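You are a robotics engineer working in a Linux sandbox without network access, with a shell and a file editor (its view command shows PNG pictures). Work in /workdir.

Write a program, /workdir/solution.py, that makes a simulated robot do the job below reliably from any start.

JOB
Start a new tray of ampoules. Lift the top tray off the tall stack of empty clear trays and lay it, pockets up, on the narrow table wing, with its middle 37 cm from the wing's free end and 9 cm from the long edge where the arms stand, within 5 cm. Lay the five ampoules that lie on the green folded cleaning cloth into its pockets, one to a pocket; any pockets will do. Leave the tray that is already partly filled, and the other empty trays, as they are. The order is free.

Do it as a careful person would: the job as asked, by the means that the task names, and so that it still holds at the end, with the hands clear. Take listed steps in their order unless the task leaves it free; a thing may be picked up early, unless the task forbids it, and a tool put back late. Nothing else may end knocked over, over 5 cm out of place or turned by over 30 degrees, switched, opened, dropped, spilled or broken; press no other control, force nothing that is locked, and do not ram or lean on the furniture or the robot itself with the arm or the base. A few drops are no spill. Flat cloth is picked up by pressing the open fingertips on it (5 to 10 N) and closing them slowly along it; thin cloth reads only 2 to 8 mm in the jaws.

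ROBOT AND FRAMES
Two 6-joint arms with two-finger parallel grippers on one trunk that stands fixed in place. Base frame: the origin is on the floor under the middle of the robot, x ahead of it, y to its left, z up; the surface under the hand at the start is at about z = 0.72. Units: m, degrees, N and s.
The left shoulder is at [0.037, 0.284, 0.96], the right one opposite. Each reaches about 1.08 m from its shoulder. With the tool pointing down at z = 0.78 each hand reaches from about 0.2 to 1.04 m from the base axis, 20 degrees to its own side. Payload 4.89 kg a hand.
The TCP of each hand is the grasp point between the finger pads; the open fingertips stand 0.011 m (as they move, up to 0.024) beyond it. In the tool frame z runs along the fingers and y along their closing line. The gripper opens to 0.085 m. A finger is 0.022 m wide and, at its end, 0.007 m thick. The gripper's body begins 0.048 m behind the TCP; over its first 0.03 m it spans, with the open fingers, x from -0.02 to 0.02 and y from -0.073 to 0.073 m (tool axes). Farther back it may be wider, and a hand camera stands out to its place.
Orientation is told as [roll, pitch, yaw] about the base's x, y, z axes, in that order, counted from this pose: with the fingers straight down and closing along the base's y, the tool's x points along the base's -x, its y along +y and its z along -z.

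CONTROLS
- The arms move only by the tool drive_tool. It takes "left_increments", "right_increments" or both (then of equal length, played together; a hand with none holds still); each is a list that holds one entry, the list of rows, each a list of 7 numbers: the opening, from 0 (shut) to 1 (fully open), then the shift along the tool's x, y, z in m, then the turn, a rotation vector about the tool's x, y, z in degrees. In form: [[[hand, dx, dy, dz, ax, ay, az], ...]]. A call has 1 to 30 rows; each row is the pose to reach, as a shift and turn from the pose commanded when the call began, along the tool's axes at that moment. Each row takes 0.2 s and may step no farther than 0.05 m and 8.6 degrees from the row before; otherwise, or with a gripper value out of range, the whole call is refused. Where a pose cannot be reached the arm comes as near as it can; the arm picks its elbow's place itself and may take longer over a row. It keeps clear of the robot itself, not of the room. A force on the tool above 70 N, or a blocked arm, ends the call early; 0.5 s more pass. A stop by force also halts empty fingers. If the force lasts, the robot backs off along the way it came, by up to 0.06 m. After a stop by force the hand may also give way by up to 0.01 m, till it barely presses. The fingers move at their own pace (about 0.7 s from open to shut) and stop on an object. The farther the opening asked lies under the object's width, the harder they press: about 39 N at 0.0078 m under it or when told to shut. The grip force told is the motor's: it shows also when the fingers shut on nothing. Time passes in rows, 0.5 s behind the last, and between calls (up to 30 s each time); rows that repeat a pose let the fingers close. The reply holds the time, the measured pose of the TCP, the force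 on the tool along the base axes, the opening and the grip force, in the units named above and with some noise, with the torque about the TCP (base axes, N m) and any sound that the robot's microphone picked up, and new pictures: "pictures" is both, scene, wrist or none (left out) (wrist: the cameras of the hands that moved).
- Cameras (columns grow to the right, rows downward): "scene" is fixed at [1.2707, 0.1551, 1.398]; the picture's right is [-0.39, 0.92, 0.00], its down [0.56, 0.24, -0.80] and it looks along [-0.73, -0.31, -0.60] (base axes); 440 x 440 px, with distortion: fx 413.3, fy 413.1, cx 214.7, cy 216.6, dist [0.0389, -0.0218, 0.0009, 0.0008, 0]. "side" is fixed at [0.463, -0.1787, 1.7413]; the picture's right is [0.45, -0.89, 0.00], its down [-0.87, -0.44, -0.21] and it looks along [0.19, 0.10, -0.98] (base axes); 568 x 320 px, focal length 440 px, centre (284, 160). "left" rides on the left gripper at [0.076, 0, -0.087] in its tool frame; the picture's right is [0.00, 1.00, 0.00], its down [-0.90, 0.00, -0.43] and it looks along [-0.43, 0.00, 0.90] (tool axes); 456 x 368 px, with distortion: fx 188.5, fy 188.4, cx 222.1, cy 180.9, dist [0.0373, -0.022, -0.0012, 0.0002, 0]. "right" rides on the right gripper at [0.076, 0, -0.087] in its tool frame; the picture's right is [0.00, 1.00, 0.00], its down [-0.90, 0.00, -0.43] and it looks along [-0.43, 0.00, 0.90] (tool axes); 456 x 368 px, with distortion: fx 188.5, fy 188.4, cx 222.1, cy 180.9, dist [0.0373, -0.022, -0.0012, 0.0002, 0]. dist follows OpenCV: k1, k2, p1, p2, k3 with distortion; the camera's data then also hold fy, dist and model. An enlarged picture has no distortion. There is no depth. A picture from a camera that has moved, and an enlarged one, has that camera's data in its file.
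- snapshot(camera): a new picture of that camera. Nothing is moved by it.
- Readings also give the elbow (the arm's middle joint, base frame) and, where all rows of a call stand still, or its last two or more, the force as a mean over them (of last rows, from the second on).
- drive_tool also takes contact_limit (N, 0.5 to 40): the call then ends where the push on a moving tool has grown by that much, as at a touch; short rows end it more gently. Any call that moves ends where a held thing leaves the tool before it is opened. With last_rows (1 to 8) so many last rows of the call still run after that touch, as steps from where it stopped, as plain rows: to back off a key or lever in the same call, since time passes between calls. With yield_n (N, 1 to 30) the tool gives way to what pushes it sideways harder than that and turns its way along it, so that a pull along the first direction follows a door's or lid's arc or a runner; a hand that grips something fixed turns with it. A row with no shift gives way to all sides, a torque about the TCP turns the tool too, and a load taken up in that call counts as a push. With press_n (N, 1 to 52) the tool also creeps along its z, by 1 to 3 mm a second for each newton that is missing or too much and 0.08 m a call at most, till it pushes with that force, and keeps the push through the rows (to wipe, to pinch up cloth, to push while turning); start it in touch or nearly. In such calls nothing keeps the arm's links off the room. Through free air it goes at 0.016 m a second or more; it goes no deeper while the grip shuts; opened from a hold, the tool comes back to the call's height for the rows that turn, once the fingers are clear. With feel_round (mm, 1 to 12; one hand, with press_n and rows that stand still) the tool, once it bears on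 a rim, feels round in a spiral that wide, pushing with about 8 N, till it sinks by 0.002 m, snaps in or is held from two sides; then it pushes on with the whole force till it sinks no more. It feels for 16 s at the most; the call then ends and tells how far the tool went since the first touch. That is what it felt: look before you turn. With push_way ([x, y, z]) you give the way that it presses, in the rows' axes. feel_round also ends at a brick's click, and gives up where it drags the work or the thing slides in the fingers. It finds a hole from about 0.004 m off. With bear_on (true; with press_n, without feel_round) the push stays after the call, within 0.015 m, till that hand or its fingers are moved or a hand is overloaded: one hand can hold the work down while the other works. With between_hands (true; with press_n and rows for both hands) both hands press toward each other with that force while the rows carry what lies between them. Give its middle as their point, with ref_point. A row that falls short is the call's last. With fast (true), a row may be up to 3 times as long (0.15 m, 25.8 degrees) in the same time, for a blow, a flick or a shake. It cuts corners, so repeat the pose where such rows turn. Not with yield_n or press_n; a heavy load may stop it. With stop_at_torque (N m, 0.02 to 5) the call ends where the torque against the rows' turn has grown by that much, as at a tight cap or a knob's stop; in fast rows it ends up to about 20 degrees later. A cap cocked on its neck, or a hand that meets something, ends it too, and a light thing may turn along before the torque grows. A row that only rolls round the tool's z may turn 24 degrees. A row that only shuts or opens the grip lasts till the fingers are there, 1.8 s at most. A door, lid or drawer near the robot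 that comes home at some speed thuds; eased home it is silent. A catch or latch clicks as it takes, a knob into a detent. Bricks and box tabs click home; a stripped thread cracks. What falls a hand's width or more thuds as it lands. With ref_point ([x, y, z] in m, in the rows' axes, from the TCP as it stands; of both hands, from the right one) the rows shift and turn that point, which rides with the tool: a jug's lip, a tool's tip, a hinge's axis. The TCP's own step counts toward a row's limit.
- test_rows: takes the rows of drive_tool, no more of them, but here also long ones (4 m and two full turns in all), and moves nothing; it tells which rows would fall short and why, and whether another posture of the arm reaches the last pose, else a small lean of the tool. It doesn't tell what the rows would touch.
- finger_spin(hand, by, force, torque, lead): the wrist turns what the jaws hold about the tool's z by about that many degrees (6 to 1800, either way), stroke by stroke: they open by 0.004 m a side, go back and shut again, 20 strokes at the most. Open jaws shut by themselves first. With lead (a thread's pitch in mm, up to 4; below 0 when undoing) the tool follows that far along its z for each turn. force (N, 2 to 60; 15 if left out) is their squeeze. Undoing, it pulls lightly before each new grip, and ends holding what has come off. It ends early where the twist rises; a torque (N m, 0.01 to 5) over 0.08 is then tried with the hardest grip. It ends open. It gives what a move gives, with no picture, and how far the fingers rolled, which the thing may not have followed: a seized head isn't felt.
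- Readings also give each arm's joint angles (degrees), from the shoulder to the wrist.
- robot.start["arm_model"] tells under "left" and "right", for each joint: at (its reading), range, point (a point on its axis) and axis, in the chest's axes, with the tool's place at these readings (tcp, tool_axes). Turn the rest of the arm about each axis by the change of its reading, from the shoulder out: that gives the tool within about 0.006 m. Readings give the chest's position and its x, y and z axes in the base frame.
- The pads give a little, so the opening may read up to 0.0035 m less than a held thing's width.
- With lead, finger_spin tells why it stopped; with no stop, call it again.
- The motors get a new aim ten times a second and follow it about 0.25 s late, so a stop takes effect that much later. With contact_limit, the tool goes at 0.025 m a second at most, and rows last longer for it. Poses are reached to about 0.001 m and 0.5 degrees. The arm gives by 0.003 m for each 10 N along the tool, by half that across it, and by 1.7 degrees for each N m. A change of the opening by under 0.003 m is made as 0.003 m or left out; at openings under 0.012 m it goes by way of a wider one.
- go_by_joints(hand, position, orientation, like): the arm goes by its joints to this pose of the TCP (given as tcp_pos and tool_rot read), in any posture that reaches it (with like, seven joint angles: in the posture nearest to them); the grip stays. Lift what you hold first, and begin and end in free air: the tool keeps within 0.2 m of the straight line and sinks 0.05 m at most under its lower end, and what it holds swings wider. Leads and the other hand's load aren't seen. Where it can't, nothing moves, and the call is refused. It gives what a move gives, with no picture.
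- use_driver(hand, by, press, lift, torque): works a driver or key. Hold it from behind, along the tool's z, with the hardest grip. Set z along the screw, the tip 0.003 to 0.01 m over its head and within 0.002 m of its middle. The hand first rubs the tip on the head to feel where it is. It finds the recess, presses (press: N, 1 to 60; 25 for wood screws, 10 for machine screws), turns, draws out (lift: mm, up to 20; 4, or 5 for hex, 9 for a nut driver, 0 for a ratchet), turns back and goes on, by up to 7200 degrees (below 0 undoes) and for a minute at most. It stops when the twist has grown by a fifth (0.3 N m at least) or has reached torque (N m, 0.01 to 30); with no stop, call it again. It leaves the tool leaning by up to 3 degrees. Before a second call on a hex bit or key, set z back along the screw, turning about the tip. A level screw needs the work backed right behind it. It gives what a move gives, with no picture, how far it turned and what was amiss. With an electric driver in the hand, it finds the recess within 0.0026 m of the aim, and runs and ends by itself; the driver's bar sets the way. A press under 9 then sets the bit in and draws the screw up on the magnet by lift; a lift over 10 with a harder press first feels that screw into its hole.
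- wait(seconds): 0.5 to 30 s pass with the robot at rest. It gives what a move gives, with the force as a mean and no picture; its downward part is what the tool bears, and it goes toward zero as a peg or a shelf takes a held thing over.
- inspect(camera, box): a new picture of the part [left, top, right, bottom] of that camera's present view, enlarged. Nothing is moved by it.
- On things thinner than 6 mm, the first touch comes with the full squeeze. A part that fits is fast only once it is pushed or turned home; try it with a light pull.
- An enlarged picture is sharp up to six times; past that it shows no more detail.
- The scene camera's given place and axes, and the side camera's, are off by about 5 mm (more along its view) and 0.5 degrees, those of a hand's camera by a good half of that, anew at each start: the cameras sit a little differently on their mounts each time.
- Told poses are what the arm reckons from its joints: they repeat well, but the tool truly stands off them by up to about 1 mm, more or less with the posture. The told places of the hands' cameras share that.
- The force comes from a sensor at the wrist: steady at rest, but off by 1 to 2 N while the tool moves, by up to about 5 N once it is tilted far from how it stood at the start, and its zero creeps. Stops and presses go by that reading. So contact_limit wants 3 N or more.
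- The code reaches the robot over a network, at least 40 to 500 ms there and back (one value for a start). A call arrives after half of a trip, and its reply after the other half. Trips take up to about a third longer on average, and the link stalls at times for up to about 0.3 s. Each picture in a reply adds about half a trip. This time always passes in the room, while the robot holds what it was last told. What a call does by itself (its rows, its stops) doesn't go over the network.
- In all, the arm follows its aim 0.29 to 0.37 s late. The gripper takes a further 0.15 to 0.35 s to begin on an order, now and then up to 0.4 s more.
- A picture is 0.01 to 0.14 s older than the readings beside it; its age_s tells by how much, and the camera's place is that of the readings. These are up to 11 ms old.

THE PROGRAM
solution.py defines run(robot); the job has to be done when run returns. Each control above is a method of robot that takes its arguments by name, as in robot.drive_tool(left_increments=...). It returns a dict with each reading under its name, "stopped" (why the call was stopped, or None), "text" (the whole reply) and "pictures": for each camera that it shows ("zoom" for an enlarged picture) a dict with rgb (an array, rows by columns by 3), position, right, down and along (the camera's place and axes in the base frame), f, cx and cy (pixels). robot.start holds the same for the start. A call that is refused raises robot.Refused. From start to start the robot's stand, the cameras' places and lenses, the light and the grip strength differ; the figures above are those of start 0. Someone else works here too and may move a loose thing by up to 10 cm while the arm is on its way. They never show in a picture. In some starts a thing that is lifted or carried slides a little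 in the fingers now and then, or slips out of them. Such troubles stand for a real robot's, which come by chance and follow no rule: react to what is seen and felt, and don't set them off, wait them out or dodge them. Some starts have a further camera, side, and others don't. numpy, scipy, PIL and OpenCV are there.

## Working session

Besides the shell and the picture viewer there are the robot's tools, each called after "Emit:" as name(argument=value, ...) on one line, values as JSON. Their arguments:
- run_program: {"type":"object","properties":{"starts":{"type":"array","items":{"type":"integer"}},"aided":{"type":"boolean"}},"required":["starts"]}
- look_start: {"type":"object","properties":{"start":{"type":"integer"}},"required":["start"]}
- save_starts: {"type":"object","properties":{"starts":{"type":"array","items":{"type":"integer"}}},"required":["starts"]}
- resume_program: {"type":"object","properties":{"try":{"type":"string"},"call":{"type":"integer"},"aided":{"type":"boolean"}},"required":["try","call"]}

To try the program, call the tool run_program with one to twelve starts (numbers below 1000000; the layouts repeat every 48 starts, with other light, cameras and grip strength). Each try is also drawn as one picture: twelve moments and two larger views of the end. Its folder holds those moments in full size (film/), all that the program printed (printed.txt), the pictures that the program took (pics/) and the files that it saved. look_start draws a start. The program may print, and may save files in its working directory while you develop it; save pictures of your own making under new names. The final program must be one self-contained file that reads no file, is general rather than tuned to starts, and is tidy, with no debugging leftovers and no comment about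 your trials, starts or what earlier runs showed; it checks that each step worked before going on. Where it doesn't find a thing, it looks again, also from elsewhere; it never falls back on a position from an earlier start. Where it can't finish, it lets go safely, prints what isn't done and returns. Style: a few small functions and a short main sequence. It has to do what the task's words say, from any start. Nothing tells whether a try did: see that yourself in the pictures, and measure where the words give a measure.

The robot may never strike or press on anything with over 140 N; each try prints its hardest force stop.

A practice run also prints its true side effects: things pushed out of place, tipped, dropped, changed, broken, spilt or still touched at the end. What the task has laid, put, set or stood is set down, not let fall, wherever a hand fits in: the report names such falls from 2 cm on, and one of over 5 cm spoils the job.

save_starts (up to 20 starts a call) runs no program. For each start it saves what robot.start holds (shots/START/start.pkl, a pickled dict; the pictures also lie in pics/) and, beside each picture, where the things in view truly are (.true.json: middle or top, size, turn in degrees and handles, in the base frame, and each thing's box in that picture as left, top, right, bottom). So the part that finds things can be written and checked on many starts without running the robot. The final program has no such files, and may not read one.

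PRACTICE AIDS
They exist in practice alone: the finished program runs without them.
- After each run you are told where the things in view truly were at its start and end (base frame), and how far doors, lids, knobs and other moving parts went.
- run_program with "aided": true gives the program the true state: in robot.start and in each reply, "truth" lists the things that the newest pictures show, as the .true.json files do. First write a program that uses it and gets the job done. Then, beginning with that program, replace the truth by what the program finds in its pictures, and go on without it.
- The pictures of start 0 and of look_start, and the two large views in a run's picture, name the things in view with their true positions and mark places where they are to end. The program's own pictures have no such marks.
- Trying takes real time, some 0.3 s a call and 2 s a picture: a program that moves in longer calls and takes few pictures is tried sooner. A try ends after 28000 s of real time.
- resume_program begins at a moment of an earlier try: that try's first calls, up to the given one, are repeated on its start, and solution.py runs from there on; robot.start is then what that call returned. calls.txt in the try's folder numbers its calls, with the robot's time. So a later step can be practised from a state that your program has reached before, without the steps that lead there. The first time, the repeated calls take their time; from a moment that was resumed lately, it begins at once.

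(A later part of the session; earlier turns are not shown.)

Emit:
run_program(starts=[912797,7254,500786,821585,133177,797474,120844,468998,816831,304426,342919,279868])

```text
start 912797: the program ran to its end; ended at 219 s after 144 calls; force stops 0; side effects: none; picture: runs/033_start912797/film.png
truly, at the start (base frame, m): empty ampoule tray middle [0.856, -0.129, 0.771], turned -88.0 degrees; narrow table wing top [0.74, -0.08, 0.72], turned -90.0 degrees; ampoule middle [0.686, 0.045, 0.745], turned -90.0 degrees; empty ampoule tray top [0.856, -0.129, 0.768], turned -88.0 degrees; ampoule middle [0.686, 0.09, 0.745], turned -90.0 degrees; ampoule middle [0.686, 0.135, 0.745], turned -90.0 degrees; ampoule middle [0.686, 0.18, 0.745], turned -90.0 degrees; ampoule middle [0.746, 0.11, 0.745], turned -90.0 degrees; ampoule middle [0.723, -0.165, 0.726], turned -87.0 degrees; ampoule middle [0.722, -0.152, 0.726], turned -87.0 degrees; ampoule middle [0.723, -0.178, 0.726], turned -87.0 degrees; ampoule middle [0.721, -0.139, 0.726], turned -87.0 degrees; ampoule middle [0.724, -0.191, 0.726], turned -87.0 degrees; ampoule middle [0.725, -0.204, 0.726], turned -87.0 degrees; begun ampoule tray middle [0.724, -0.198, 0.723], turned -87.0 degrees; carton end flap middle [0.859, 0.174, 0.729], turned to 0.0 degrees (shut 0.0, open 92.0)
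truly, at the end (base frame, m): empty ampoule tray middle [0.638, -0.128, 0.723], turned -89.0 degrees; narrow table wing top [0.74, -0.08, 0.72], turned -90.0 degrees; ampoule middle [0.638, -0.186, 0.726], turned -90.0 degrees; empty ampoule tray top [0.638, -0.128, 0.721], turned -89.0 degrees; ampoule middle [0.638, -0.16, 0.726], turned -89.0 degrees; ampoule middle [0.638, -0.108, 0.726], turned -89.0 degrees; ampoule middle [0.637, -0.082, 0.726], turned -90.0 degrees; ampoule middle [0.638, -0.134, 0.726], turned -89.0 degrees; short carton flap middle [0.563, -0.609, 0.824], turned to 3.9 degrees (shut 0.0, open 170.0); ampoule middle [0.608, -0.532, 0.776], turned -54.0 degrees; ampoule middle [0.608, -0.553, 0.773], turned 87.0 degrees; ampoule middle [0.618, -0.535, 0.769], turned -53.0 degrees; ampoule middle [0.654, -0.517, 0.779], turned 79.0 degrees; ampoule middle [0.603, -0.575, 0.769], turned 84.0 degrees; ampoule middle [0.597, -0.585, 0.769], turned -104.0 degrees; ampoule middle [0.632, -0.566, 0.769], turned -94.0 degrees
truly, parts that move: carton end flap turns from 0 (shut) to 92 (open) degrees: 0 at the start, 0 to 0 on the way, 0 at the end; short carton flap turns from 0 (shut) to 170 (open) degrees: 3.9 at the start, 3.9 to 3.9 on the way, 3.9 at the end; carton side panel turns from 86 (shut) to 0 (open) degrees: 0.9 at the start, 0.9 to 0.9 on the way, 0.9 at the end; carton front panel turns from 86 (shut) to 0 (open) degrees: 0.9 at the start, 0.9 to 0.9 on the way, 0.9 at the end; carton end flap turns from 0 (shut) to 92 (open) degrees: 0 at the start, 0 to 0 on the way, 0 at the end; carton end flap turns from 0 (shut) to 92 (open) degrees: 0 at the start, 0 to 0 on the way, 0 at the end
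Done: the new tray lies at its place with five ampoules in its pockets.

start 7254: the program ran to its end; ended at 299 s after 174 calls; force stops 0; side effects: none; picture: runs/033_start7254/film.png
truly, at the start (base frame, m): empty ampoule tray middle [0.806, -0.179, 0.771], turned -88.0 degrees; narrow table wing top [0.69, -0.13, 0.72], turned -90.0 degrees; ampoule middle [0.636, -0.005, 0.745], turned -90.0 degrees; empty ampoule tray top [0.806, -0.179, 0.768], turned -88.0 degrees; ampoule middle [0.636, 0.04, 0.745], turned -90.0 degrees; ampoule middle [0.636, 0.085, 0.745], turned -90.0 degrees; ampoule middle [0.636, 0.13, 0.745], turned -90.0 degrees; ampoule middle [0.696, 0.06, 0.745], turned -90.0 degrees; ampoule middle [0.675, -0.254, 0.726], turned -87.0 degrees; long carton flap middle [0.646, -0.478, 0.798], turned to 204.1 degrees (shut 0.0, open 170.0); ampoule middle [0.674, -0.241, 0.726], turned -87.0 degrees; ampoule middle [0.673, -0.228, 0.726], turned -87.0 degrees; begun ampoule tray middle [0.674, -0.248, 0.723], turned -87.0 degrees; ampoule middle [0.673, -0.215, 0.726], turned -87.0 degrees; ampoule middle [0.672, -0.202, 0.726], turned -87.0 degrees; ampoule middle [0.671, -0.189, 0.726], turned -87.0 degrees
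truly, at the end (base frame, m): empty ampoule tray middle [0.575, -0.174, 0.723], turned -88.0 degrees; narrow table wing top [0.69, -0.13, 0.72], turned -90.0 degrees; ampoule middle [0.577, -0.232, 0.726], turned -88.0 degrees; empty ampoule tray top [0.575, -0.174, 0.721], turned -88.0 degrees; ampoule middle [0.576, -0.206, 0.726], turned -89.0 degrees; ampoule middle [0.574, -0.154, 0.726], turned -88.0 degrees; ampoule middle [0.574, -0.128, 0.726], turned -87.0 degrees; ampoule middle [0.576, -0.18, 0.726], turned -89.0 degrees; short carton flap middle [0.513, -0.659, 0.824], turned to 3.9 degrees (shut 0.0, open 170.0); long carton flap middle [0.646, -0.478, 0.798], turned to 204.1 degrees (shut 0.0, open 170.0); ampoule middle [0.558, -0.582, 0.776], turned -54.0 degrees; ampoule middle [0.604, -0.567, 0.779], turned 79.0 degrees; ampoule middle [0.558, -0.603, 0.773], turned 87.0 degrees; ampoule middle [0.618, -0.57, 0.772], turned 101.0 degrees; ampoule middle [0.622, -0.578, 0.778], turned 106.0 degrees; ampoule middle [0.641, -0.557, 0.779], turned -69.0 degrees
truly, parts that move: long carton flap turns from 0 (shut) to 170 (open) degrees: 204.1 at the start, 204.1 to 204.1 on the way, 204.1 at the end; short carton flap turns from 0 (shut) to 170 (open) degrees: 3.9 at the start, 3.9 to 3.9 on the way, 3.9 at the end; carton side panel turns from 86 (shut) to 0 (open) degrees: 0.9 at the start, 0.9 to 0.9 on the way, 0.9 at the end; carton front panel turns from 86 (shut) to 0 (open) degrees: 0.9 at the start, 0.9 to 0.9 on the way, 0.9 at the end; carton end flap turns from 0 (shut) to 92 (open) degrees: 0 at the start, 0 to 0 on the way, 0 at the end; carton end flap turns from 0 (shut) to 92 (open) degrees: 0 at the start, 0 to 0 on the way, 0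 at the end; carton end flap turns from 0 (shut) to 92 (open) degrees: 0 at the start, 0 to 0 on the way, 0 at the end
Done: the new tray lies at its place with five ampoules in its pockets.

start 500786: the program ran to its end; ended at 226 s after 144 calls; force stops 0; side effects: none; picture: runs/033_start500786/film.png
truly, at the start (base frame, m): empty ampoule tray middle [0.806, -0.079, 0.771], turned -88.0 degrees; narrow table wing top [0.69, -0.03, 0.72], turned -90.0 degrees; ampoule middle [0.636, 0.095, 0.745], turned -90.0 degrees; empty ampoule tray top [0.806, -0.079, 0.768], turned -88.0 degrees; ampoule middle [0.636, 0.14, 0.745], turned -90.0 degrees; ampoule middle [0.636, 0.185, 0.745], turned -90.0 degrees; ampoule middle [0.636, 0.23, 0.745], turned -90.0 degrees; ampoule middle [0.696, 0.16, 0.745], turned -90.0 degrees; carton end flap middle [0.809, 0.224, 0.729], turned to 0.0 degrees (shut 0.0, open 92.0); carton side panel middle [0.78, 0.148, 0.73], turned to 0.9 degrees (shut 86.0, open 0.0); carton front panel middle [0.813, 0.15, 0.738], turned to 0.9 degrees (shut 86.0, open 0.0); folded cleaning cloth middle [0.63, 0.16, 0.73], turned -90.0 degrees; carton side panel middle [0.846, 0.152, 0.73], turned to 0.9 degrees (shut 86.0, open 0.0); ampoule middle [0.673, -0.128, 0.726], turned -87.0 degrees; ampoule middle [0.673, -0.115, 0.726], turned -87.0 degrees; ampoule middle [0.674, -0.141, 0.726], turned -87.0 degrees
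truly, at the end (base frame, m): empty ampoule tray middle [0.58, -0.074, 0.723], turned -88.0 degrees; narrow table wing top [0.69, -0.03, 0.72], turned -90.0 degrees; ampoule middle [0.582, -0.133, 0.726], turned -89.0 degrees; empty ampoule tray top [0.58, -0.074, 0.721], turned -88.0 degrees; ampoule middle [0.581, -0.107, 0.726], turned -88.0 degrees; ampoule middle [0.58, -0.055, 0.726], turned -88.0 degrees; ampoule middle [0.579, -0.028, 0.726], turned -88.0 degrees; ampoule middle [0.581, -0.081, 0.726], turned -88.0 degrees; short carton flap middle [0.513, -0.559, 0.824], turned to 3.9 degrees (shut 0.0, open 170.0); ampoule middle [0.558, -0.503, 0.773], turned 87.0 degrees; ampoule middle [0.604, -0.467, 0.779], turned 79.0 degrees; ampoule middle [0.522, -0.56, 0.769], turned -37.0 degrees; ampoule middle [0.547, -0.535, 0.769], turned -104.0 degrees; ampoule middle [0.581, -0.518, 0.78], turned -113.0 degrees; ampoule middle [0.582, -0.516, 0.769], turned -94.0 degrees; ampoule middle [0.596, -0.524, 0.78], turned -21.0 degrees
truly, parts that move: carton end flap turns from 0 (shut) to 92 (open) degrees: 0 at the start, 0 to 0 on the way, 0 at the end; carton side panel turns from 86 (shut) to 0 (open) degrees: 0.9 at the start, 0.9 to 0.9 on the way, 0.9 at the end; carton front panel turns from 86 (shut) to 0 (open) degrees: 0.9 at the start, 0.9 to 0.9 on the way, 0.9 at the end; carton side panel turns from 86 (shut) to 0 (open) degrees: 0.9 at the start, 0.9 to 0.9 on the way, 0.9 at the end; short carton flap turns from 0 (shut) to 170 (open) degrees: 3.9 at the start, 3.9 to 3.9 on the way, 3.9 at the end; carton side panel turns from 86 (shut) to 0 (open) degrees: 0.9 at the start, 0.9 to 0.9 on the way, 0.9 at the end
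Done: the new tray lies at its place with five ampoules in its pockets.

start 821585: the program ran to its end; ended at 303 s after 170 calls; force stops 0; side effects: none; picture: runs/033_start821585/film.png
truly, at the start (base frame, m): empty ampoule tray middle [0.856, -0.129, 0.771], turned -88.0 degrees; narrow table wing top [0.74, -0.08, 0.72], turned -90.0 degrees; ampoule middle [0.686, 0.045, 0.745], turned -90.0 degrees; empty ampoule tray top [0.856, -0.129, 0.768], turned -88.0 degrees; ampoule middle [0.686, 0.09, 0.745], turned -90.0 degrees; ampoule middle [0.686, 0.135, 0.745], turned -90.0 degrees; ampoule middle [0.686, 0.18, 0.745], turned -90.0 degrees; ampoule middle [0.746, 0.11, 0.745], turned -90.0 degrees; long carton flap middle [0.696, -0.428, 0.798], turned to 204.1 degrees (shut 0.0, open 170.0); ampoule middle [0.725, -0.204, 0.726], turned -87.0 degrees; ampoule middle [0.724, -0.191, 0.726], turned -87.0 degrees; empty ampoule tray middle [0.789, -0.302, 0.73], turned -179.0 degrees; begun ampoule tray middle [0.724, -0.198, 0.723], turned -87.0 degrees; ampoule middle [0.723, -0.178, 0.726], turned -87.0 degrees; empty ampoule tray middle [0.79, -0.302, 0.723], turned -178.0 degrees; ampoule middle [0.723, -0.165, 0.726], turned -87.0 degrees
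truly, at the end (base frame, m): empty ampoule tray middle [0.628, -0.116, 0.723], turned -89.0 degrees; narrow table wing top [0.74, -0.08, 0.72], turned -90.0 degrees; ampoule middle [0.629, -0.174, 0.726], turned -89.0 degrees; empty ampoule tray top [0.628, -0.116, 0.721], turned -89.0 degrees; ampoule middle [0.629, -0.148, 0.726], turned -89.0 degrees; ampoule middle [0.627, -0.096, 0.726], turned -88.0 degrees; ampoule middle [0.626, -0.07, 0.726], turned -88.0 degrees; ampoule middle [0.628, -0.122, 0.726], turned 90.0 degrees; short carton flap middle [0.563, -0.609, 0.824], turned to 3.9 degrees (shut 0.0, open 170.0); ampoule middle [0.608, -0.532, 0.776], turned -54.0 degrees; ampoule middle [0.608, -0.553, 0.773], turned 87.0 degrees; ampoule middle [0.654, -0.517, 0.779], turned 79.0 degrees; long carton flap middle [0.696, -0.428, 0.798], turned to 204.1 degrees (shut 0.0, open 170.0); ampoule middle [0.631, -0.568, 0.78], turned -113.0 degrees; ampoule middle [0.646, -0.574, 0.78], turned -21.0 degrees; ampoule middle [0.672, -0.528, 0.778], turned 106.0 degrees
truly, parts that move: long carton flap turns from 0 (shut) to 170 (open) degrees: 204.1 at the start, 204.1 to 204.1 on the way, 204.1 at the end; short carton flap turns from 0 (shut) to 170 (open) degrees: 3.9 at the start, 3.9 to 3.9 on the way, 3.9 at the end; carton end flap turns from 0 (shut) to 92 (open) degrees: 0 at the start, 0 to 0 on the way, 0 at the end; carton side panel turns from 86 (shut) to 0 (open) degrees: 0.9 at the start, 0.9 to 0.9 on the way, 0.9 at the end; carton front panel turns from 86 (shut) to 0 (open) degrees: 0.9 at the start, 0.9 to 0.9 on the way, 0.9 at the end; carton end flap turns from 0 (shut) to 92 (open) degrees: 0 at the start, 0 to 0 on the way, 0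 at the end; carton end flap turns from 0 (shut) to 92 (open) degrees: 0 at the start, 0 to 0 on the way, 0 at the end
Done: the new tray lies at its place with five ampoules in its pockets.

start 133177: the program ran to its end; ended at 227 s after 146 calls; force stops 0; side effects: none; picture: runs/033_start133177/film.png
truly, at the start (base frame, m): empty ampoule tray middle [0.906, -0.079, 0.771], turned -88.0 degrees; narrow table wing top [0.79, -0.03, 0.72], turned -90.0 degrees; ampoule middle [0.736, 0.095, 0.745], turned -90.0 degrees; empty ampoule tray top [0.906, -0.079, 0.768], turned -88.0 degrees; ampoule middle [0.736, 0.14, 0.745], turned -90.0 degrees; ampoule middle [0.736, 0.185, 0.745], turned -90.0 degrees; ampoule middle [0.736, 0.23, 0.745], turned -90.0 degrees; ampoule middle [0.796, 0.16, 0.745], turned -90.0 degrees; long carton flap middle [0.746, -0.378, 0.798], turned to 204.1 degrees (shut 0.0, open 170.0); ampoule middle [0.667, -0.45, 0.774], turned 80.0 degrees; ampoule middle [0.775, -0.154, 0.726], turned -87.0 degrees; ampoule middle [0.732, -0.449, 0.769], turned -102.0 degrees; ampoule middle [0.704, -0.467, 0.779], turned 79.0 degrees; ampoule middle [0.741, -0.457, 0.779], turned -69.0 degrees; ampoule middle [0.692, -0.458, 0.769], turned -86.0 degrees; ampoule middle [0.774, -0.141, 0.726], turned -87.0 degrees
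truly, at the end (base frame, m): empty ampoule tray middle [0.678, -0.068, 0.723], turned -88.0 degrees; narrow table wing top [0.79, -0.03, 0.72], turned -90.0 degrees; ampoule middle [0.679, -0.126, 0.726], turned -88.0 degrees; empty ampoule tray top [0.678, -0.068, 0.721], turned -88.0 degrees; ampoule middle [0.679, -0.1, 0.726], turned -88.0 degrees; ampoule middle [0.678, -0.048, 0.726], turned -88.0 degrees; ampoule middle [0.677, -0.022, 0.726], turned -87.0 degrees; ampoule middle [0.678, -0.074, 0.726], turned -88.0 degrees; short carton flap middle [0.613, -0.559, 0.824], turned to 3.9 degrees (shut 0.0, open 170.0); ampoule middle [0.626, -0.47, 0.769], turned 163.0 degrees; ampoule middle [0.667, -0.45, 0.774], turned 80.0 degrees; ampoule middle [0.704, -0.467, 0.779], turned 79.0 degrees; ampoule middle [0.692, -0.458, 0.769], turned -86.0 degrees; ampoule middle [0.696, -0.498, 0.769], turned -106.0 degrees; ampoule middle [0.718, -0.47, 0.772], turned 101.0 degrees; ampoule middle [0.722, -0.478, 0.778], turned 106.0 degrees
truly, parts that move: long carton flap turns from 0 (shut) to 170 (open) degrees: 204.1 at the start, 204.1 to 204.1 on the way, 204.1 at the end; short carton flap turns from 0 (shut) to 170 (open) degrees: 3.9 at the start, 3.9 to 3.9 on the way, 3.9 at the end; carton side panel turns from 86 (shut) to 0 (open) degrees: 0.9 at the start, 0.9 to 0.9 on the way, 0.9 at the end; carton front panel turns from 86 (shut) to 0 (open) degrees: 0.9 at the start, 0.9 to 0.9 on the way, 0.9 at the end; carton end flap turns from 0 (shut) to 92 (open) degrees: 0 at the start, 0 to 0 on the way, 0 at the end; carton end flap turns from 0 (shut) to 92 (open) degrees: 0 at the start, 0 to 0 on the way, 0 at the end; carton side panel turns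 from 86 (shut) to 0 (open) degrees: 0.9 at the start, 0.9 to 0.9 on the way, 0.9 at the end; carton side panel turns from 86 (shut) to 0 (open) degrees: 0.9 at the start, 0.9 to 0.9 on the way, 0.9 at the end
Done: the new tray lies at its place with five ampoules in its pockets.

start 797474: the program ran to its end; ended at 239 s after 144 calls; force stops 0; side effects: none; picture: runs/033_start797474/film.png
truly, at the start (base frame, m): empty ampoule tray middle [0.806, -0.079, 0.771], turned -88.0 degrees; narrow table wing top [0.69, -0.03, 0.72], turned -90.0 degrees; ampoule middle [0.636, 0.095, 0.745], turned -90.0 degrees; empty ampoule tray top [0.806, -0.079, 0.768], turned -88.0 degrees; ampoule middle [0.636, 0.14, 0.745], turned -90.0 degrees; ampoule middle [0.636, 0.185, 0.745], turned -90.0 degrees; ampoule middle [0.636, 0.23, 0.745], turned -90.0 degrees; ampoule middle [0.696, 0.16, 0.745], turned -90.0 degrees; ampoule middle [0.675, -0.154, 0.726], turned -87.0 degrees; ampoule middle [0.674, -0.141, 0.726], turned -87.0 degrees; ampoule middle [0.673, -0.128, 0.726], turned -87.0 degrees; ampoule middle [0.673, -0.115, 0.726], turned -87.0 degrees; begun ampoule tray middle [0.674, -0.148, 0.723], turned -87.0 degrees; ampoule middle [0.672, -0.102, 0.726], turned -87.0 degrees; ampoule middle [0.671, -0.089, 0.726], turned -87.0 degrees; empty ampoule tray middle [0.804, -0.079, 0.764], turned -88.0 degrees
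truly, at the end (base frame, m): empty ampoule tray middle [0.58, -0.069, 0.723], turned -88.0 degrees; narrow table wing top [0.69, -0.03, 0.72], turned -90.0 degrees; ampoule middle [0.582, -0.128, 0.726], turned -88.0 degrees; empty ampoule tray top [0.58, -0.069, 0.721], turned -88.0 degrees; ampoule middle [0.581, -0.102, 0.726], turned -88.0 degrees; ampoule middle [0.579, -0.05, 0.726], turned -89.0 degrees; ampoule middle [0.578, -0.024, 0.726], turned -89.0 degrees; ampoule middle [0.58, -0.075, 0.726], turned -87.0 degrees; short carton flap middle [0.513, -0.559, 0.824], turned to 3.9 degrees (shut 0.0, open 170.0); ampoule middle [0.558, -0.503, 0.773], turned 87.0 degrees; ampoule middle [0.604, -0.467, 0.779], turned 79.0 degrees; ampoule middle [0.553, -0.525, 0.769], turned 84.0 degrees; ampoule middle [0.547, -0.535, 0.769], turned -104.0 degrees; ampoule middle [0.581, -0.518, 0.78], turned -113.0 degrees; ampoule middle [0.596, -0.524, 0.78], turned -21.0 degrees; ampoule middle [0.571, -0.562, 0.778], turned -66.0 degrees
truly, parts that move: short carton flap turns from 0 (shut) to 170 (open) degrees: 3.9 at the start, 3.9 to 3.9 on the way, 3.9 at the end; carton side panel turns from 86 (shut) to 0 (open) degrees: 0.9 at the start, 0.9 to 0.9 on the way, 0.9 at the end; carton front panel turns from 86 (shut) to 0 (open) degrees: 0.9 at the start, 0.9 to 0.9 on the way, 0.9 at the end; carton end flap turns from 0 (shut) to 92 (open) degrees: 0 at the start, 0 to 0 on the way, 0 at the end; carton end flap turns from 0 (shut) to 92 (open) degrees: 0 at the start, 0 to 0 on the way, 0 at the end; carton side panel turns from 86 (shut) to 0 (open) degrees: 0.9 at the start, 0.9 to 0.9 on the way, 0.9 at the end; carton side panel turns from 86 (shut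) to 0 (open) degrees: 0.9 at the start, 0.9 to 0.9 on the way, 0.9 at the end; carton end flap turns from 0 (shut) to 92 (open) degrees: 0 at the start, 0 to 0 on the way, 0 at the end
Done: the new tray lies at its place with five ampoules in its pockets.

start 120844: the program ran to its end; ended at 246 s after 144 calls; force stops 0; side effects: none; picture: runs/033_start120844/film.png
truly, at the start (base frame, m): empty ampoule tray middle [0.806, -0.129, 0.771], turned -88.0 degrees; narrow table wing top [0.69, -0.08, 0.72], turned -90.0 degrees; ampoule middle [0.636, 0.045, 0.745], turned -90.0 degrees; empty ampoule tray top [0.806, -0.129, 0.768], turned -88.0 degrees; ampoule middle [0.636, 0.09, 0.745], turned -90.0 degrees; ampoule middle [0.636, 0.135, 0.745], turned -90.0 degrees; ampoule middle [0.636, 0.18, 0.745], turned -90.0 degrees; ampoule middle [0.696, 0.11, 0.745], turned -90.0 degrees; long carton flap middle [0.646, -0.428, 0.798], turned to 204.1 degrees (shut 0.0, open 170.0); ampoule middle [0.675, -0.204, 0.726], turned -87.0 degrees; empty ampoule tray middle [0.739, -0.302, 0.73], turned -179.0 degrees; ampoule middle [0.674, -0.191, 0.726], turned -87.0 degrees; begun ampoule tray middle [0.674, -0.198, 0.723], turned -87.0 degrees; empty ampoule tray middle [0.74, -0.302, 0.723], turned -178.0 degrees; ampoule middle [0.673, -0.178, 0.726], turned -87.0 degrees; ampoule middle [0.673, -0.165, 0.726], turned -87.0 degrees
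truly, at the end (base frame, m): empty ampoule tray middle [0.591, -0.127, 0.723], turned -90.0 degrees; narrow table wing top [0.69, -0.08, 0.72], turned -90.0 degrees; ampoule middle [0.591, -0.186, 0.726], turned -89.0 degrees; empty ampoule tray top [0.591, -0.127, 0.721], turned -90.0 degrees; ampoule middle [0.591, -0.16, 0.726], turned -90.0 degrees; ampoule middle [0.591, -0.108, 0.726], turned -91.0 degrees; ampoule middle [0.591, -0.082, 0.726], turned -90.0 degrees; ampoule middle [0.591, -0.134, 0.726], turned -90.0 degrees; short carton flap middle [0.513, -0.609, 0.824], turned to 3.9 degrees (shut 0.0, open 170.0); ampoule middle [0.604, -0.517, 0.779], turned 79.0 degrees; long carton flap middle [0.646, -0.428, 0.798], turned to 204.1 degrees (shut 0.0, open 170.0); ampoule middle [0.596, -0.574, 0.78], turned -21.0 degrees; ampoule middle [0.618, -0.52, 0.772], turned 101.0 degrees; ampoule middle [0.622, -0.528, 0.778], turned 106.0 degrees; ampoule middle [0.641, -0.507, 0.779], turned -69.0 degrees; ampoule middle [0.632, -0.499, 0.769], turned -102.0 degrees
truly, parts that move: long carton flap turns from 0 (shut) to 170 (open) degrees: 204.1 at the start, 204.1 to 204.1 on the way, 204.1 at the end; short carton flap turns from 0 (shut) to 170 (open) degrees: 3.9 at the start, 3.9 to 3.9 on the way, 3.9 at the end; carton side panel turns from 86 (shut) to 0 (open) degrees: 0.9 at the start, 0.9 to 0.9 on the way, 0.9 at the end; carton front panel turns from 86 (shut) to 0 (open) degrees: 0.9 at the start, 0.9 to 0.9 on the way, 0.9 at the end; carton end flap turns from 0 (shut) to 92 (open) degrees: 0 at the start, 0 to 0 on the way, 0 at the end; carton end flap turns from 0 (shut) to 92 (open) degrees: 0 at the start, 0 to 0 on the way,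 0 at the end; carton side panel turns from 86 (shut) to 0 (open) degrees: 0.9 at the start, 0.9 to 0.9 on the way, 0.9 at the end; carton side panel turns from 86 (shut) to 0 (open) degrees: 0.9 at the start, 0.9 to 0.9 on the way, 0.9 at the end
Done: the new tray lies at its place with five ampoules in its pockets.

start 468998: the program ran to its end; ended at 217 s after 144 calls; force stops 0; side effects: none; picture: runs/033_start468998/film.png
truly, at the start (base frame, m): empty ampoule tray middle [0.906, -0.129, 0.771], turned -88.0 degrees; narrow table wing top [0.79, -0.08, 0.72], turned -90.0 degrees; ampoule middle [0.736, 0.045, 0.745], turned -90.0 degrees; empty ampoule tray top [0.906, -0.129, 0.768], turned -88.0 degrees; ampoule middle [0.736, 0.09, 0.745], turned -90.0 degrees; ampoule middle [0.736, 0.135, 0.745], turned -90.0 degrees; ampoule middle [0.736, 0.18, 0.745], turned -90.0 degrees; ampoule middle [0.796, 0.11, 0.745], turned -90.0 degrees; long carton flap middle [0.746, -0.428, 0.798], turned to 204.1 degrees (shut 0.0, open 170.0); ampoule middle [0.626, -0.52, 0.769], turned 163.0 degrees; ampoule middle [0.658, -0.532, 0.776], turned -54.0 degrees; ampoule middle [0.704, -0.517, 0.779], turned 79.0 degrees; ampoule middle [0.639, -0.54, 0.769], turned -29.0 degrees; ampoule middle [0.775, -0.204, 0.726], turned -87.0 degrees; ampoule middle [0.668, -0.535, 0.769], turned -53.0 degrees; ampoule middle [0.774, -0.191, 0.726], turned -87.0 degrees
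truly, at the end (base frame, m): empty ampoule tray middle [0.683, -0.127, 0.723], turned -92.0 degrees; narrow table wing top [0.79, -0.08, 0.72], turned -90.0 degrees; ampoule middle [0.682, -0.185, 0.726], turned -91.0 degrees; empty ampoule tray top [0.683, -0.127, 0.721], turned -92.0 degrees; ampoule middle [0.682, -0.159, 0.726], turned -92.0 degrees; ampoule middle [0.683, -0.107, 0.726], turned -91.0 degrees; ampoule middle [0.684, -0.081, 0.726], turned -91.0 degrees; ampoule middle [0.682, -0.133, 0.726], turned -91.0 degrees; short carton flap middle [0.613, -0.609, 0.824], turned to 3.9 degrees (shut 0.0, open 170.0); ampoule middle [0.626, -0.52, 0.769], turned 163.0 degrees; ampoule middle [0.639, -0.54, 0.769], turned -29.0 degrees; ampoule middle [0.658, -0.532, 0.776], turned -54.0 degrees; ampoule middle [0.658, -0.553, 0.773], turned 87.0 degrees; ampoule middle [0.622, -0.61, 0.769], turned -37.0 degrees; ampoule middle [0.668, -0.535, 0.769], turned -53.0 degrees; ampoule middle [0.704, -0.517, 0.779], turned 79.0 degrees
truly, parts that move: long carton flap turns from 0 (shut) to 170 (open) degrees: 204.1 at the start, 204.1 to 204.1 on the way, 204.1 at the end; short carton flap turns from 0 (shut) to 170 (open) degrees: 3.9 at the start, 3.9 to 3.9 on the way, 3.9 at the end; carton side panel turns from 86 (shut) to 0 (open) degrees: 0.9 at the start, 0.9 to 0.9 on the way, 0.9 at the end; carton front panel turns from 86 (shut) to 0 (open) degrees: 0.9 at the start, 0.9 to 0.9 on the way, 0.9 at the end; carton side panel turns from 86 (shut) to 0 (open) degrees: 0.9 at the start, 0.9 to 0.9 on the way, 0.9 at the end; carton side panel turns from 86 (shut) to 0 (open) degrees: 0.9 at the start, 0.9 to 0.9 on the way, 0.9 at the end
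Done: the new tray lies at its place with five ampoules in its pockets.

start 816831: the program ran to its end; ended at 257 s after 144 calls; force stops 0; side effects: none; picture: runs/033_start816831/film.png
truly, at the start (base frame, m): empty ampoule tray middle [0.906, -0.129, 0.771], turned -88.0 degrees; narrow table wing top [0.79, -0.08, 0.72], turned -90.0 degrees; ampoule middle [0.736, 0.045, 0.745], turned -90.0 degrees; empty ampoule tray top [0.906, -0.129, 0.768], turned -88.0 degrees; ampoule middle [0.736, 0.09, 0.745], turned -90.0 degrees; ampoule middle [0.736, 0.135, 0.745], turned -90.0 degrees; ampoule middle [0.736, 0.18, 0.745], turned -90.0 degrees; ampoule middle [0.796, 0.11, 0.745], turned -90.0 degrees; long carton flap middle [0.746, -0.428, 0.798], turned to 204.1 degrees (shut 0.0, open 170.0); ampoule middle [0.775, -0.204, 0.726], turned -87.0 degrees; ampoule middle [0.774, -0.191, 0.726], turned -87.0 degrees; begun ampoule tray middle [0.774, -0.198, 0.723], turned -87.0 degrees; ampoule middle [0.773, -0.178, 0.726], turned -87.0 degrees; ampoule middle [0.773, -0.165, 0.726], turned -87.0 degrees; ampoule middle [0.722, -0.528, 0.778], turned 106.0 degrees; ampoule middle [0.772, -0.152, 0.726], turned -87.0 degrees
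truly, at the end (base frame, m): empty ampoule tray middle [0.69, -0.123, 0.723], turned -89.0 degrees; narrow table wing top [0.79, -0.08, 0.72], turned -90.0 degrees; ampoule middle [0.692, -0.181, 0.726], turned -89.0 degrees; empty ampoule tray top [0.69, -0.123, 0.721], turned -89.0 degrees; ampoule middle [0.691, -0.155, 0.726], turned -89.0 degrees; ampoule middle [0.69, -0.103, 0.726], turned -89.0 degrees; ampoule middle [0.689, -0.077, 0.726], turned -89.0 degrees; ampoule middle [0.69, -0.129, 0.726], turned -88.0 degrees; short carton flap middle [0.613, -0.609, 0.824], turned to 3.9 degrees (shut 0.0, open 170.0); long carton flap middle [0.746, -0.428, 0.798], turned to 204.1 degrees (shut 0.0, open 170.0); ampoule middle [0.722, -0.528, 0.778], turned 106.0 degrees; ampoule middle [0.741, -0.507, 0.779], turned -69.0 degrees; ampoule middle [0.723, -0.548, 0.776], turned 17.0 degrees; ampoule middle [0.732, -0.543, 0.778], turned 43.0 degrees; ampoule middle [0.745, -0.526, 0.776], turned 96.0 degrees; ampoule middle [0.73, -0.594, 0.778], turned -45.0 degrees
truly, parts that move: long carton flap turns from 0 (shut) to 170 (open) degrees: 204.1 at the start, 204.1 to 204.1 on the way, 204.1 at the end; short carton flap turns from 0 (shut) to 170 (open) degrees: 3.9 at the start, 3.9 to 3.9 on the way, 3.9 at the end; carton side panel turns from 86 (shut) to 0 (open) degrees: 0.9 at the start, 0.9 to 0.9 on the way, 0.9 at the end; carton front panel turns from 86 (shut) to 0 (open) degrees: 0.9 at the start, 0.9 to 0.9 on the way, 0.9 at the end; carton side panel turns from 86 (shut) to 0 (open) degrees: 0.9 at the start, 0.9 to 0.9 on the way, 0.9 at the end; carton end flap turns from 0 (shut) to 92 (open) degrees: 0 at the start, 0 to 0 on the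 way, 0 at the end; carton side panel turns from 86 (shut) to 0 (open) degrees: 0.9 at the start, 0.9 to 0.9 on the way, 0.9 at the end
Done: the new tray lies at its place with five ampoules in its pockets.

start 304426: the program ran to its end; ended at 246 s after 144 calls; force stops 0; side effects: none; picture: runs/033_start304426/film.png
truly, at the start (base frame, m): empty ampoule tray middle [0.806, -0.129, 0.771], turned -88.0 degrees; narrow table wing top [0.69, -0.08, 0.72], turned -90.0 degrees; ampoule middle [0.636, 0.045, 0.745], turned -90.0 degrees; empty ampoule tray top [0.806, -0.129, 0.768], turned -88.0 degrees; ampoule middle [0.636, 0.09, 0.745], turned -90.0 degrees; ampoule middle [0.636, 0.135, 0.745], turned -90.0 degrees; ampoule middle [0.636, 0.18, 0.745], turned -90.0 degrees; ampoule middle [0.696, 0.11, 0.745], turned -90.0 degrees; ampoule middle [0.675, -0.204, 0.726], turned -87.0 degrees; ampoule middle [0.674, -0.191, 0.726], turned -87.0 degrees; ampoule middle [0.673, -0.178, 0.726], turned -87.0 degrees; ampoule middle [0.673, -0.165, 0.726], turned -87.0 degrees; begun ampoule tray middle [0.674, -0.198, 0.723], turned -87.0 degrees; ampoule middle [0.672, -0.152, 0.726], turned -87.0 degrees; long carton flap middle [0.646, -0.428, 0.798], turned to 204.1 degrees (shut 0.0, open 170.0); ampoule middle [0.671, -0.139, 0.726], turned -87.0 degrees
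truly, at the end (base frame, m): empty ampoule tray middle [0.587, -0.122, 0.723], turned -88.0 degrees; narrow table wing top [0.69, -0.08, 0.72], turned -90.0 degrees; ampoule middle [0.587, -0.18, 0.726], turned -87.0 degrees; empty ampoule tray top [0.587, -0.122, 0.721], turned -88.0 degrees; ampoule middle [0.587, -0.154, 0.726], turned -88.0 degrees; ampoule middle [0.586, -0.102, 0.726], turned -87.0 degrees; ampoule middle [0.585, -0.076, 0.726], turned -88.0 degrees; ampoule middle [0.587, -0.128, 0.726], turned -88.0 degrees; short carton flap middle [0.513, -0.609, 0.824], turned to 3.9 degrees (shut 0.0, open 170.0); ampoule middle [0.526, -0.52, 0.769], turned 163.0 degrees; ampoule middle [0.558, -0.532, 0.776], turned -54.0 degrees; ampoule middle [0.539, -0.54, 0.769], turned -29.0 degrees; ampoule middle [0.604, -0.517, 0.779], turned 79.0 degrees; long carton flap middle [0.646, -0.428, 0.798], turned to 204.1 degrees (shut 0.0, open 170.0); ampoule middle [0.596, -0.574, 0.78], turned -21.0 degrees; ampoule middle [0.618, -0.52, 0.772], turned 101.0 degrees
truly, parts that move: long carton flap turns from 0 (shut) to 170 (open) degrees: 204.1 at the start, 204.1 to 204.1 on the way, 204.1 at the end; short carton flap turns from 0 (shut) to 170 (open) degrees: 3.9 at the start, 3.9 to 3.9 on the way, 3.9 at the end; carton side panel turns from 86 (shut) to 0 (open) degrees: 0.9 at the start, 0.9 to 0.9 on the way, 0.9 at the end; carton front panel turns from 86 (shut) to 0 (open) degrees: 0.9 at the start, 0.9 to 0.9 on the way, 0.9 at the end; carton end flap turns from 0 (shut) to 92 (open) degrees: 0 at the start, 0 to 0 on the way, 0 at the end; carton end flap turns from 0 (shut) to 92 (open) degrees: 0 at the start, 0 to 0 on the way, 0 at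 the end; carton side panel turns from 86 (shut) to 0 (open) degrees: 0.9 at the start, 0.9 to 0.9 on the way, 0.9 at the end; carton side panel turns from 86 (shut) to 0 (open) degrees: 0.9 at the start, 0.9 to 0.9 on the way, 0.9 at the end
Done: the new tray lies at its place with five ampoules in its pockets.

start 342919: the program ran to its end; ended at 229 s after 144 calls; force stops 0; side effects: none; picture: runs/033_start342919/film.png
truly, at the start (base frame, m): empty ampoule tray middle [0.906, -0.079, 0.771], turned -88.0 degrees; narrow table wing top [0.79, -0.03, 0.72], turned -90.0 degrees; ampoule middle [0.736, 0.095, 0.745], turned -90.0 degrees; empty ampoule tray top [0.906, -0.079, 0.768], turned -88.0 degrees; ampoule middle [0.736, 0.14, 0.745], turned -90.0 degrees; ampoule middle [0.736, 0.185, 0.745], turned -90.0 degrees; ampoule middle [0.736, 0.23, 0.745], turned -90.0 degrees; ampoule middle [0.796, 0.16, 0.745], turned -90.0 degrees; long carton flap middle [0.746, -0.378, 0.798], turned to 204.1 degrees (shut 0.0, open 170.0); folded cleaning cloth middle [0.73, 0.16, 0.73], turned -90.0 degrees; ampoule middle [0.667, -0.45, 0.774], turned 80.0 degrees; ampoule middle [0.679, -0.443, 0.769], turned -90.0 degrees; ampoule middle [0.692, -0.458, 0.769], turned -86.0 degrees; ampoule middle [0.704, -0.467, 0.779], turned 79.0 degrees; ampoule middle [0.658, -0.482, 0.776], turned -54.0 degrees; ampoule middle [0.732, -0.449, 0.769], turned -102.0 degrees
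truly, at the end (base frame, m): empty ampoule tray middle [0.686, -0.07, 0.723], turned -89.0 degrees; narrow table wing top [0.79, -0.03, 0.72], turned -90.0 degrees; ampoule middle [0.686, -0.128, 0.726], turned -89.0 degrees; empty ampoule tray top [0.686, -0.07, 0.721], turned -89.0 degrees; ampoule middle [0.686, -0.102, 0.726], turned -89.0 degrees; ampoule middle [0.685, -0.051, 0.726], turned -89.0 degrees; ampoule middle [0.685, -0.025, 0.726], turned -90.0 degrees; ampoule middle [0.686, -0.076, 0.726], turned -89.0 degrees; short carton flap middle [0.613, -0.559, 0.824], turned to 3.9 degrees (shut 0.0, open 170.0); ampoule middle [0.639, -0.49, 0.769], turned -29.0 degrees; ampoule middle [0.658, -0.482, 0.776], turned -54.0 degrees; ampoule middle [0.667, -0.45, 0.774], turned 80.0 degrees; ampoule middle [0.658, -0.503, 0.773], turned 87.0 degrees; ampoule middle [0.647, -0.535, 0.769], turned -104.0 degrees; ampoule middle [0.653, -0.525, 0.769], turned 84.0 degrees; ampoule middle [0.668, -0.485, 0.769], turned -53.0 degrees
truly, parts that move: long carton flap turns from 0 (shut) to 170 (open) degrees: 204.1 at the start, 204.1 to 204.1 on the way, 204.1 at the end; short carton flap turns from 0 (shut) to 170 (open) degrees: 3.9 at the start, 3.9 to 3.9 on the way, 3.9 at the end; carton side panel turns from 86 (shut) to 0 (open) degrees: 0.9 at the start, 0.9 to 0.9 on the way, 0.9 at the end; carton front panel turns from 86 (shut) to 0 (open) degrees: 0.9 at the start, 0.9 to 0.9 on the way, 0.9 at the end; carton end flap turns from 0 (shut) to 92 (open) degrees: 0 at the start, 0 to 0 on the way, 0 at the end; carton side panel turns from 86 (shut) to 0 (open) degrees: 0.9 at the start, 0.9 to 0.9 on the way, 0.9 at the end; carton side panel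 turns from 86 (shut) to 0 (open) degrees: 0.9 at the start, 0.9 to 0.9 on the way, 0.9 at the end
Done: the new tray lies at its place with five ampoules in its pockets.

start 279868: the program ran to its end; ended at 215 s after 144 calls; force stops 0; side effects: none; picture: runs/033_start279868/film.png
truly, at the start (base frame, m): empty ampoule tray middle [0.806, -0.129, 0.771], turned -88.0 degrees; narrow table wing top [0.69, -0.08, 0.72], turned -90.0 degrees; ampoule middle [0.636, 0.045, 0.745], turned -90.0 degrees; empty ampoule tray top [0.806, -0.129, 0.768], turned -88.0 degrees; ampoule middle [0.636, 0.09, 0.745], turned -90.0 degrees; ampoule middle [0.636, 0.135, 0.745], turned -90.0 degrees; ampoule middle [0.636, 0.18, 0.745], turned -90.0 degrees; ampoule middle [0.696, 0.11, 0.745], turned -90.0 degrees; ampoule middle [0.673, -0.178, 0.726], turned -87.0 degrees; ampoule middle [0.673, -0.165, 0.726], turned -87.0 degrees; ampoule middle [0.674, -0.191, 0.726], turned -87.0 degrees; ampoule middle [0.672, -0.152, 0.726], turned -87.0 degrees; ampoule middle [0.675, -0.204, 0.726], turned -87.0 degrees; ampoule middle [0.671, -0.139, 0.726], turned -87.0 degrees; folded cleaning cloth middle [0.63, 0.11, 0.73], turned -90.0 degrees; begun ampoule tray middle [0.674, -0.198, 0.723], turned -87.0 degrees
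truly, at the end (base frame, m): empty ampoule tray middle [0.581, -0.126, 0.723], turned -89.0 degrees; narrow table wing top [0.69, -0.08, 0.72], turned -90.0 degrees; ampoule middle [0.583, -0.185, 0.726], turned -89.0 degrees; empty ampoule tray top [0.581, -0.126, 0.721], turned -89.0 degrees; ampoule middle [0.583, -0.159, 0.726], turned -89.0 degrees; ampoule middle [0.581, -0.107, 0.726], turned -89.0 degrees; ampoule middle [0.58, -0.081, 0.726], turned -88.0 degrees; ampoule middle [0.581, -0.133, 0.726], turned -89.0 degrees; short carton flap middle [0.513, -0.609, 0.824], turned to 3.9 degrees (shut 0.0, open 170.0); ampoule middle [0.526, -0.52, 0.769], turned 163.0 degrees; ampoule middle [0.558, -0.532, 0.776], turned -54.0 degrees; ampoule middle [0.539, -0.54, 0.769], turned -29.0 degrees; ampoule middle [0.604, -0.517, 0.779], turned 79.0 degrees; long carton flap middle [0.646, -0.428, 0.798], turned to 204.1 degrees (shut 0.0, open 170.0); ampoule middle [0.596, -0.574, 0.78], turned -21.0 degrees; ampoule middle [0.618, -0.52, 0.772], turned 101.0 degrees
truly, parts that move: short carton flap turns from 0 (shut) to 170 (open) degrees: 3.9 at the start, 3.9 to 3.9 on the way, 3.9 at the end; long carton flap turns from 0 (shut) to 170 (open) degrees: 204.1 at the start, 204.1 to 204.1 on the way, 204.1 at the end; carton side panel turns from 86 (shut) to 0 (open) degrees: 0.9 at the start, 0.9 to 0.9 on the way, 0.9 at the end; carton front panel turns from 86 (shut) to 0 (open) degrees: 0.9 at the start, 0.9 to 0.9 on the way, 0.9 at the end; carton end flap turns from 0 (shut) to 92 (open) degrees: 0 at the start, 0 to 0 on the way, 0 at the end; carton side panel turns from 86 (shut) to 0 (open) degrees: 0.9 at the start, 0.9 to 0.9 on the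 way, 0.9 at the end; carton side panel turns from 86 (shut) to 0 (open) degrees: 0.9 at the start, 0.9 to 0.9 on the way, 0.9 at the end
Done: the new tray lies at its place with five ampoules in its pockets.
```

View /workdir/runs/033_start821585/film.png

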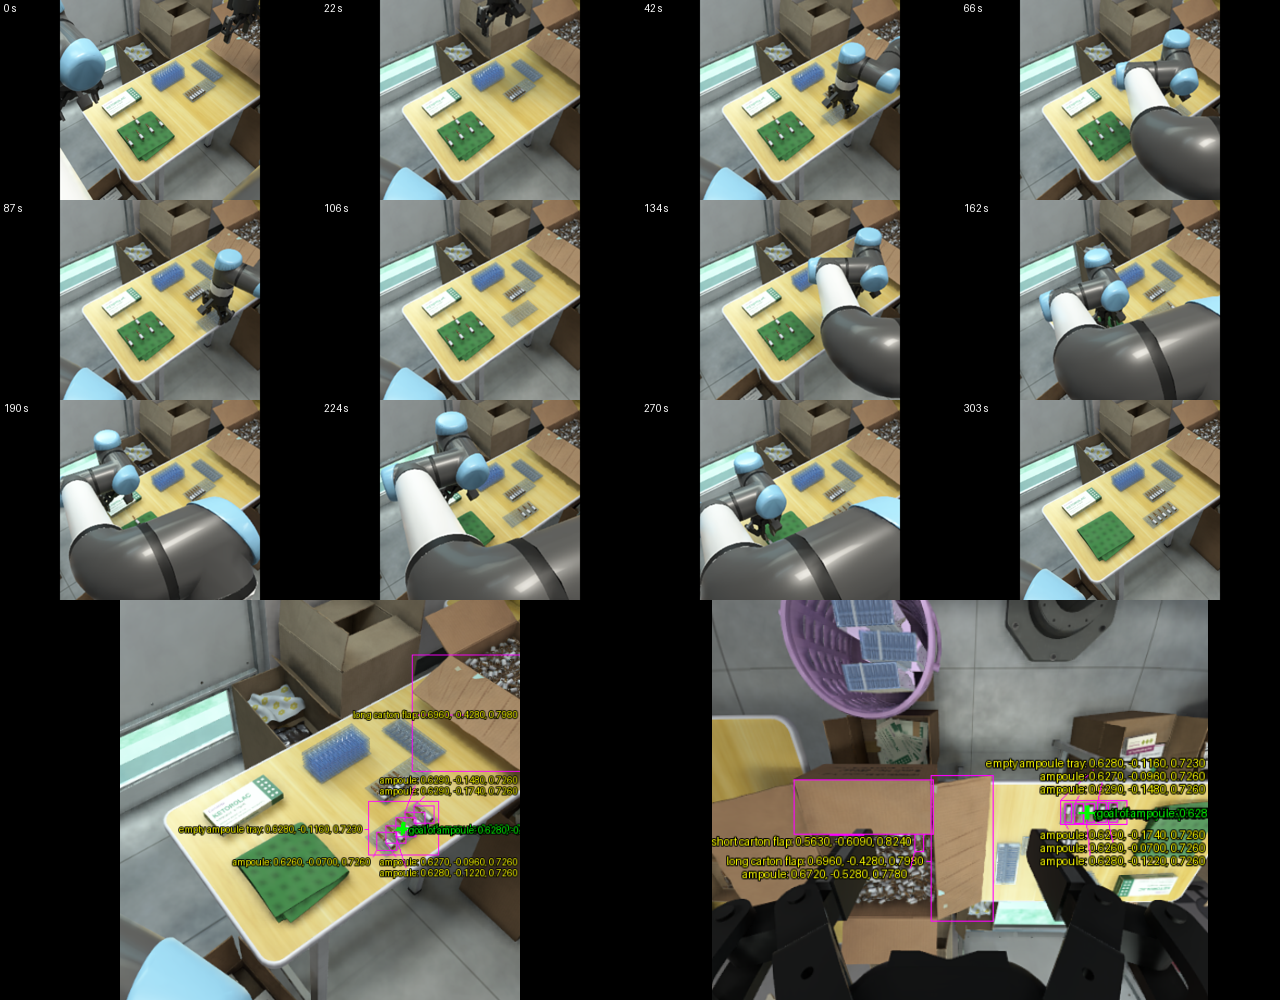

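```bash
cd /workdir && cut -c1-150 runs/033_start821585/calls.txt | sed -n 1,180p; ls runs/033_start821585 runs/033_start821585/pics | head -80
```

```text
1 2.6 s drive_tool
2 4.6 s drive_tool
3 4.8 s inspect
4 6.8 s drive_tool
5 7.0 s inspect
6 10.8 s drive_tool
7 11.1 s inspect
8 15.4 s drive_tool
9 18.9 s drive_tool
10 19.1 s inspect
11 21.9 s drive_tool
12 22.1 s inspect
13 25.4 s drive_tool
14 25.6 s inspect
15 27.5 s drive_tool
16 27.7 s inspect
17 32.1 s drive_tool
18 33.5 s drive_tool
19 35.2 s drive_tool
20 36.9 s drive_tool
21 38.2 s drive_tool
22 41.8 s drive_tool
23 43.8 s drive_tool
24 45.1 s drive_tool
25 46.5 s drive_tool
26 48.2 s drive_tool
27 49.9 s drive_tool
28 50.1 s inspect
29 51.9 s drive_tool
30 52.1 s inspect
31 58.7 s drive_tool
32 63.4 s drive_tool
33 63.6 s inspect
34 65.5 s drive_tool
35 65.7 s inspect
36 70.5 s drive_tool
37 74.0 s drive_tool
38 74.2 s inspect
39 75.9 s drive_tool
40 76.1 s inspect
41 80.0 s drive_tool
42 83.3 s drive_tool
43 84.9 s drive_tool
44 86.8 s drive_tool
45 88.0 s drive_tool
46 89.7 s drive_tool
47 91.7 s drive_tool
48 93.0 s drive_tool
49 94.6 s drive_tool
50 96.3 s drive_tool
51 98.0 s drive_tool
52 98.2 s inspect
53 100.0 s drive_tool
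54 100.2 s inspect
55 105.8 s drive_tool
56 110.5 s drive_tool
57 110.7 s inspect
58 112.6 s drive_tool
59 112.8 s inspect
60 117.3 s drive_tool
61 117.6 s inspect
62 119.9 s drive_tool
63 120.2 s inspect
64 121.8 s drive_tool
65 122.0 s inspect
66 124.3 s drive_tool
67 126.5 s drive_tool
68 128.2 s drive_tool
69 130.1 s drive_tool
70 131.3 s drive_tool
71 134.0 s drive_tool
72 134.2 s inspect
73 135.8 s drive_tool
74 137.7 s drive_tool
75 139.6 s drive_tool
76 141.0 s drive_tool
77 142.7 s drive_tool
78 144.8 s drive_tool
79 144.9 s inspect
80 146.9 s drive_tool
81 147.2 s inspect
82 152.0 s drive_tool
83 152.2 s inspect
84 154.5 s drive_tool
85 154.7 s inspect
86 156.2 s drive_tool
87 156.4 s inspect
88 159.4 s drive_tool
89 161.7 s drive_tool
90 163.3 s drive_tool
91 165.2 s drive_tool
92 166.4 s drive_tool
93 169.3 s drive_tool
94 169.6 s inspect
95 171.1 s drive_tool
96 173.0 s drive_tool
97 174.9 s drive_tool
98 176.6 s drive_tool
99 178.2 s drive_tool
100 180.3 s drive_tool
101 180.6 s inspect
102 182.6 s drive_tool
103 182.8 s inspect
104 187.3 s drive_tool
105 187.5 s inspect
106 190.0 s drive_tool
107 190.2 s inspect
108 191.8 s drive_tool
109 192.0 s inspect
110 194.9 s drive_tool
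111 197.2 s drive_tool
112 198.9 s drive_tool
113 200.9 s drive_tool
114 202.1 s drive_tool
115 205.0 s drive_tool
116 205.2 s inspect
117 206.9 s drive_tool
118 208.8 s drive_tool
119 210.7 s drive_tool
120 212.3 s drive_tool
121 214.0 s drive_tool
122 216.1 s drive_tool
123 216.3 s inspect
124 218.3 s drive_tool
125 218.5 s inspect
126 223.3 s drive_tool
127 223.5 s inspect
128 225.8 s drive_tool
129 226.1 s inspect
130 227.7 s drive_tool
131 227.9 s inspect
132 230.8 s drive_tool
133 233.0 s drive_tool
134 234.7 s drive_tool
135 240.7 s drive_tool
136 242.0 s drive_tool
137 244.7 s drive_tool
138 244.9 s inspect
139 246.3 s drive_tool
140 248.2 s drive_tool
141 250.0 s drive_tool
142 251.7 s drive_tool
143 253.3 s drive_tool
144 255.2 s drive_tool
145 255.4 s inspect
146 257.4 s drive_tool
147 257.6 s inspect
148 262.0 s drive_tool
149 262.2 s inspect
150 264.7 s drive_tool
151 264.9 s inspect
152 266.5 s drive_tool
153 266.7 s inspect
154 269.6 s drive_tool
155 271.8 s drive_tool
156 273.5 s drive_tool
157 279.5 s drive_tool
158 280.8 s drive_tool
159 283.6 s drive_tool
160 283.9 s inspect
161 285.4 s drive_tool
162 287.3 s drive_tool
163 289.1 s drive_tool
164 290.8 s drive_tool
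165 292.5 s drive_tool
166 294.4 s drive_tool
167 294.6 s inspect
168 296.6 s drive_tool
169 296.8 s inspect
170 303.3 s drive_tool
runs/033_start821585:
calls.txt
film
film.png
pics
printed.txt
solution.py

runs/033_start821585/pics:
000_left.json
000_left.png
000_right.json
000_right.png
000_scene.json
000_scene.png
000_side.json
000_side.png
003_zoom.json
003_zoom.png
006_zoom.json
006_zoom.png
008_zoom.json
008_zoom.png
012_zoom.json
012_zoom.png
015_zoom.json
015_zoom.png
017_zoom.json
017_zoom.png
020_zoom.json
020_zoom.png
035_zoom.json
035_zoom.png
037_zoom.json
037_zoom.png
041_zoom.json
041_zoom.png
044_zoom.json
044_zoom.png
048_zoom.json
048_zoom.png
050_zoom.json
050_zoom.png
065_zoom.json
065_zoom.png
068_zoom.json
068_zoom.png
072_zoom.json
072_zoom.png
075_zoom.json
075_zoom.png
077_zoom.json
077_zoom.png
080_zoom.json
080_zoom.png
082_zoom.json
082_zoom.png
091_zoom.json
091_zoom.png
099_zoom.json
099_zoom.png
101_zoom.json
101_zoom.png
104_zoom.json
104_zoom.png
106_zoom.json
106_zoom.png
108_zoom.json
108_zoom.png
116_zoom.json
116_zoom.png
125_zoom.json
125_zoom.png
127_zoom.json
127_zoom.png
129_zoom.json
129_zoom.png
132_zoom.json
132_zoom.png
134_zoom.json
```

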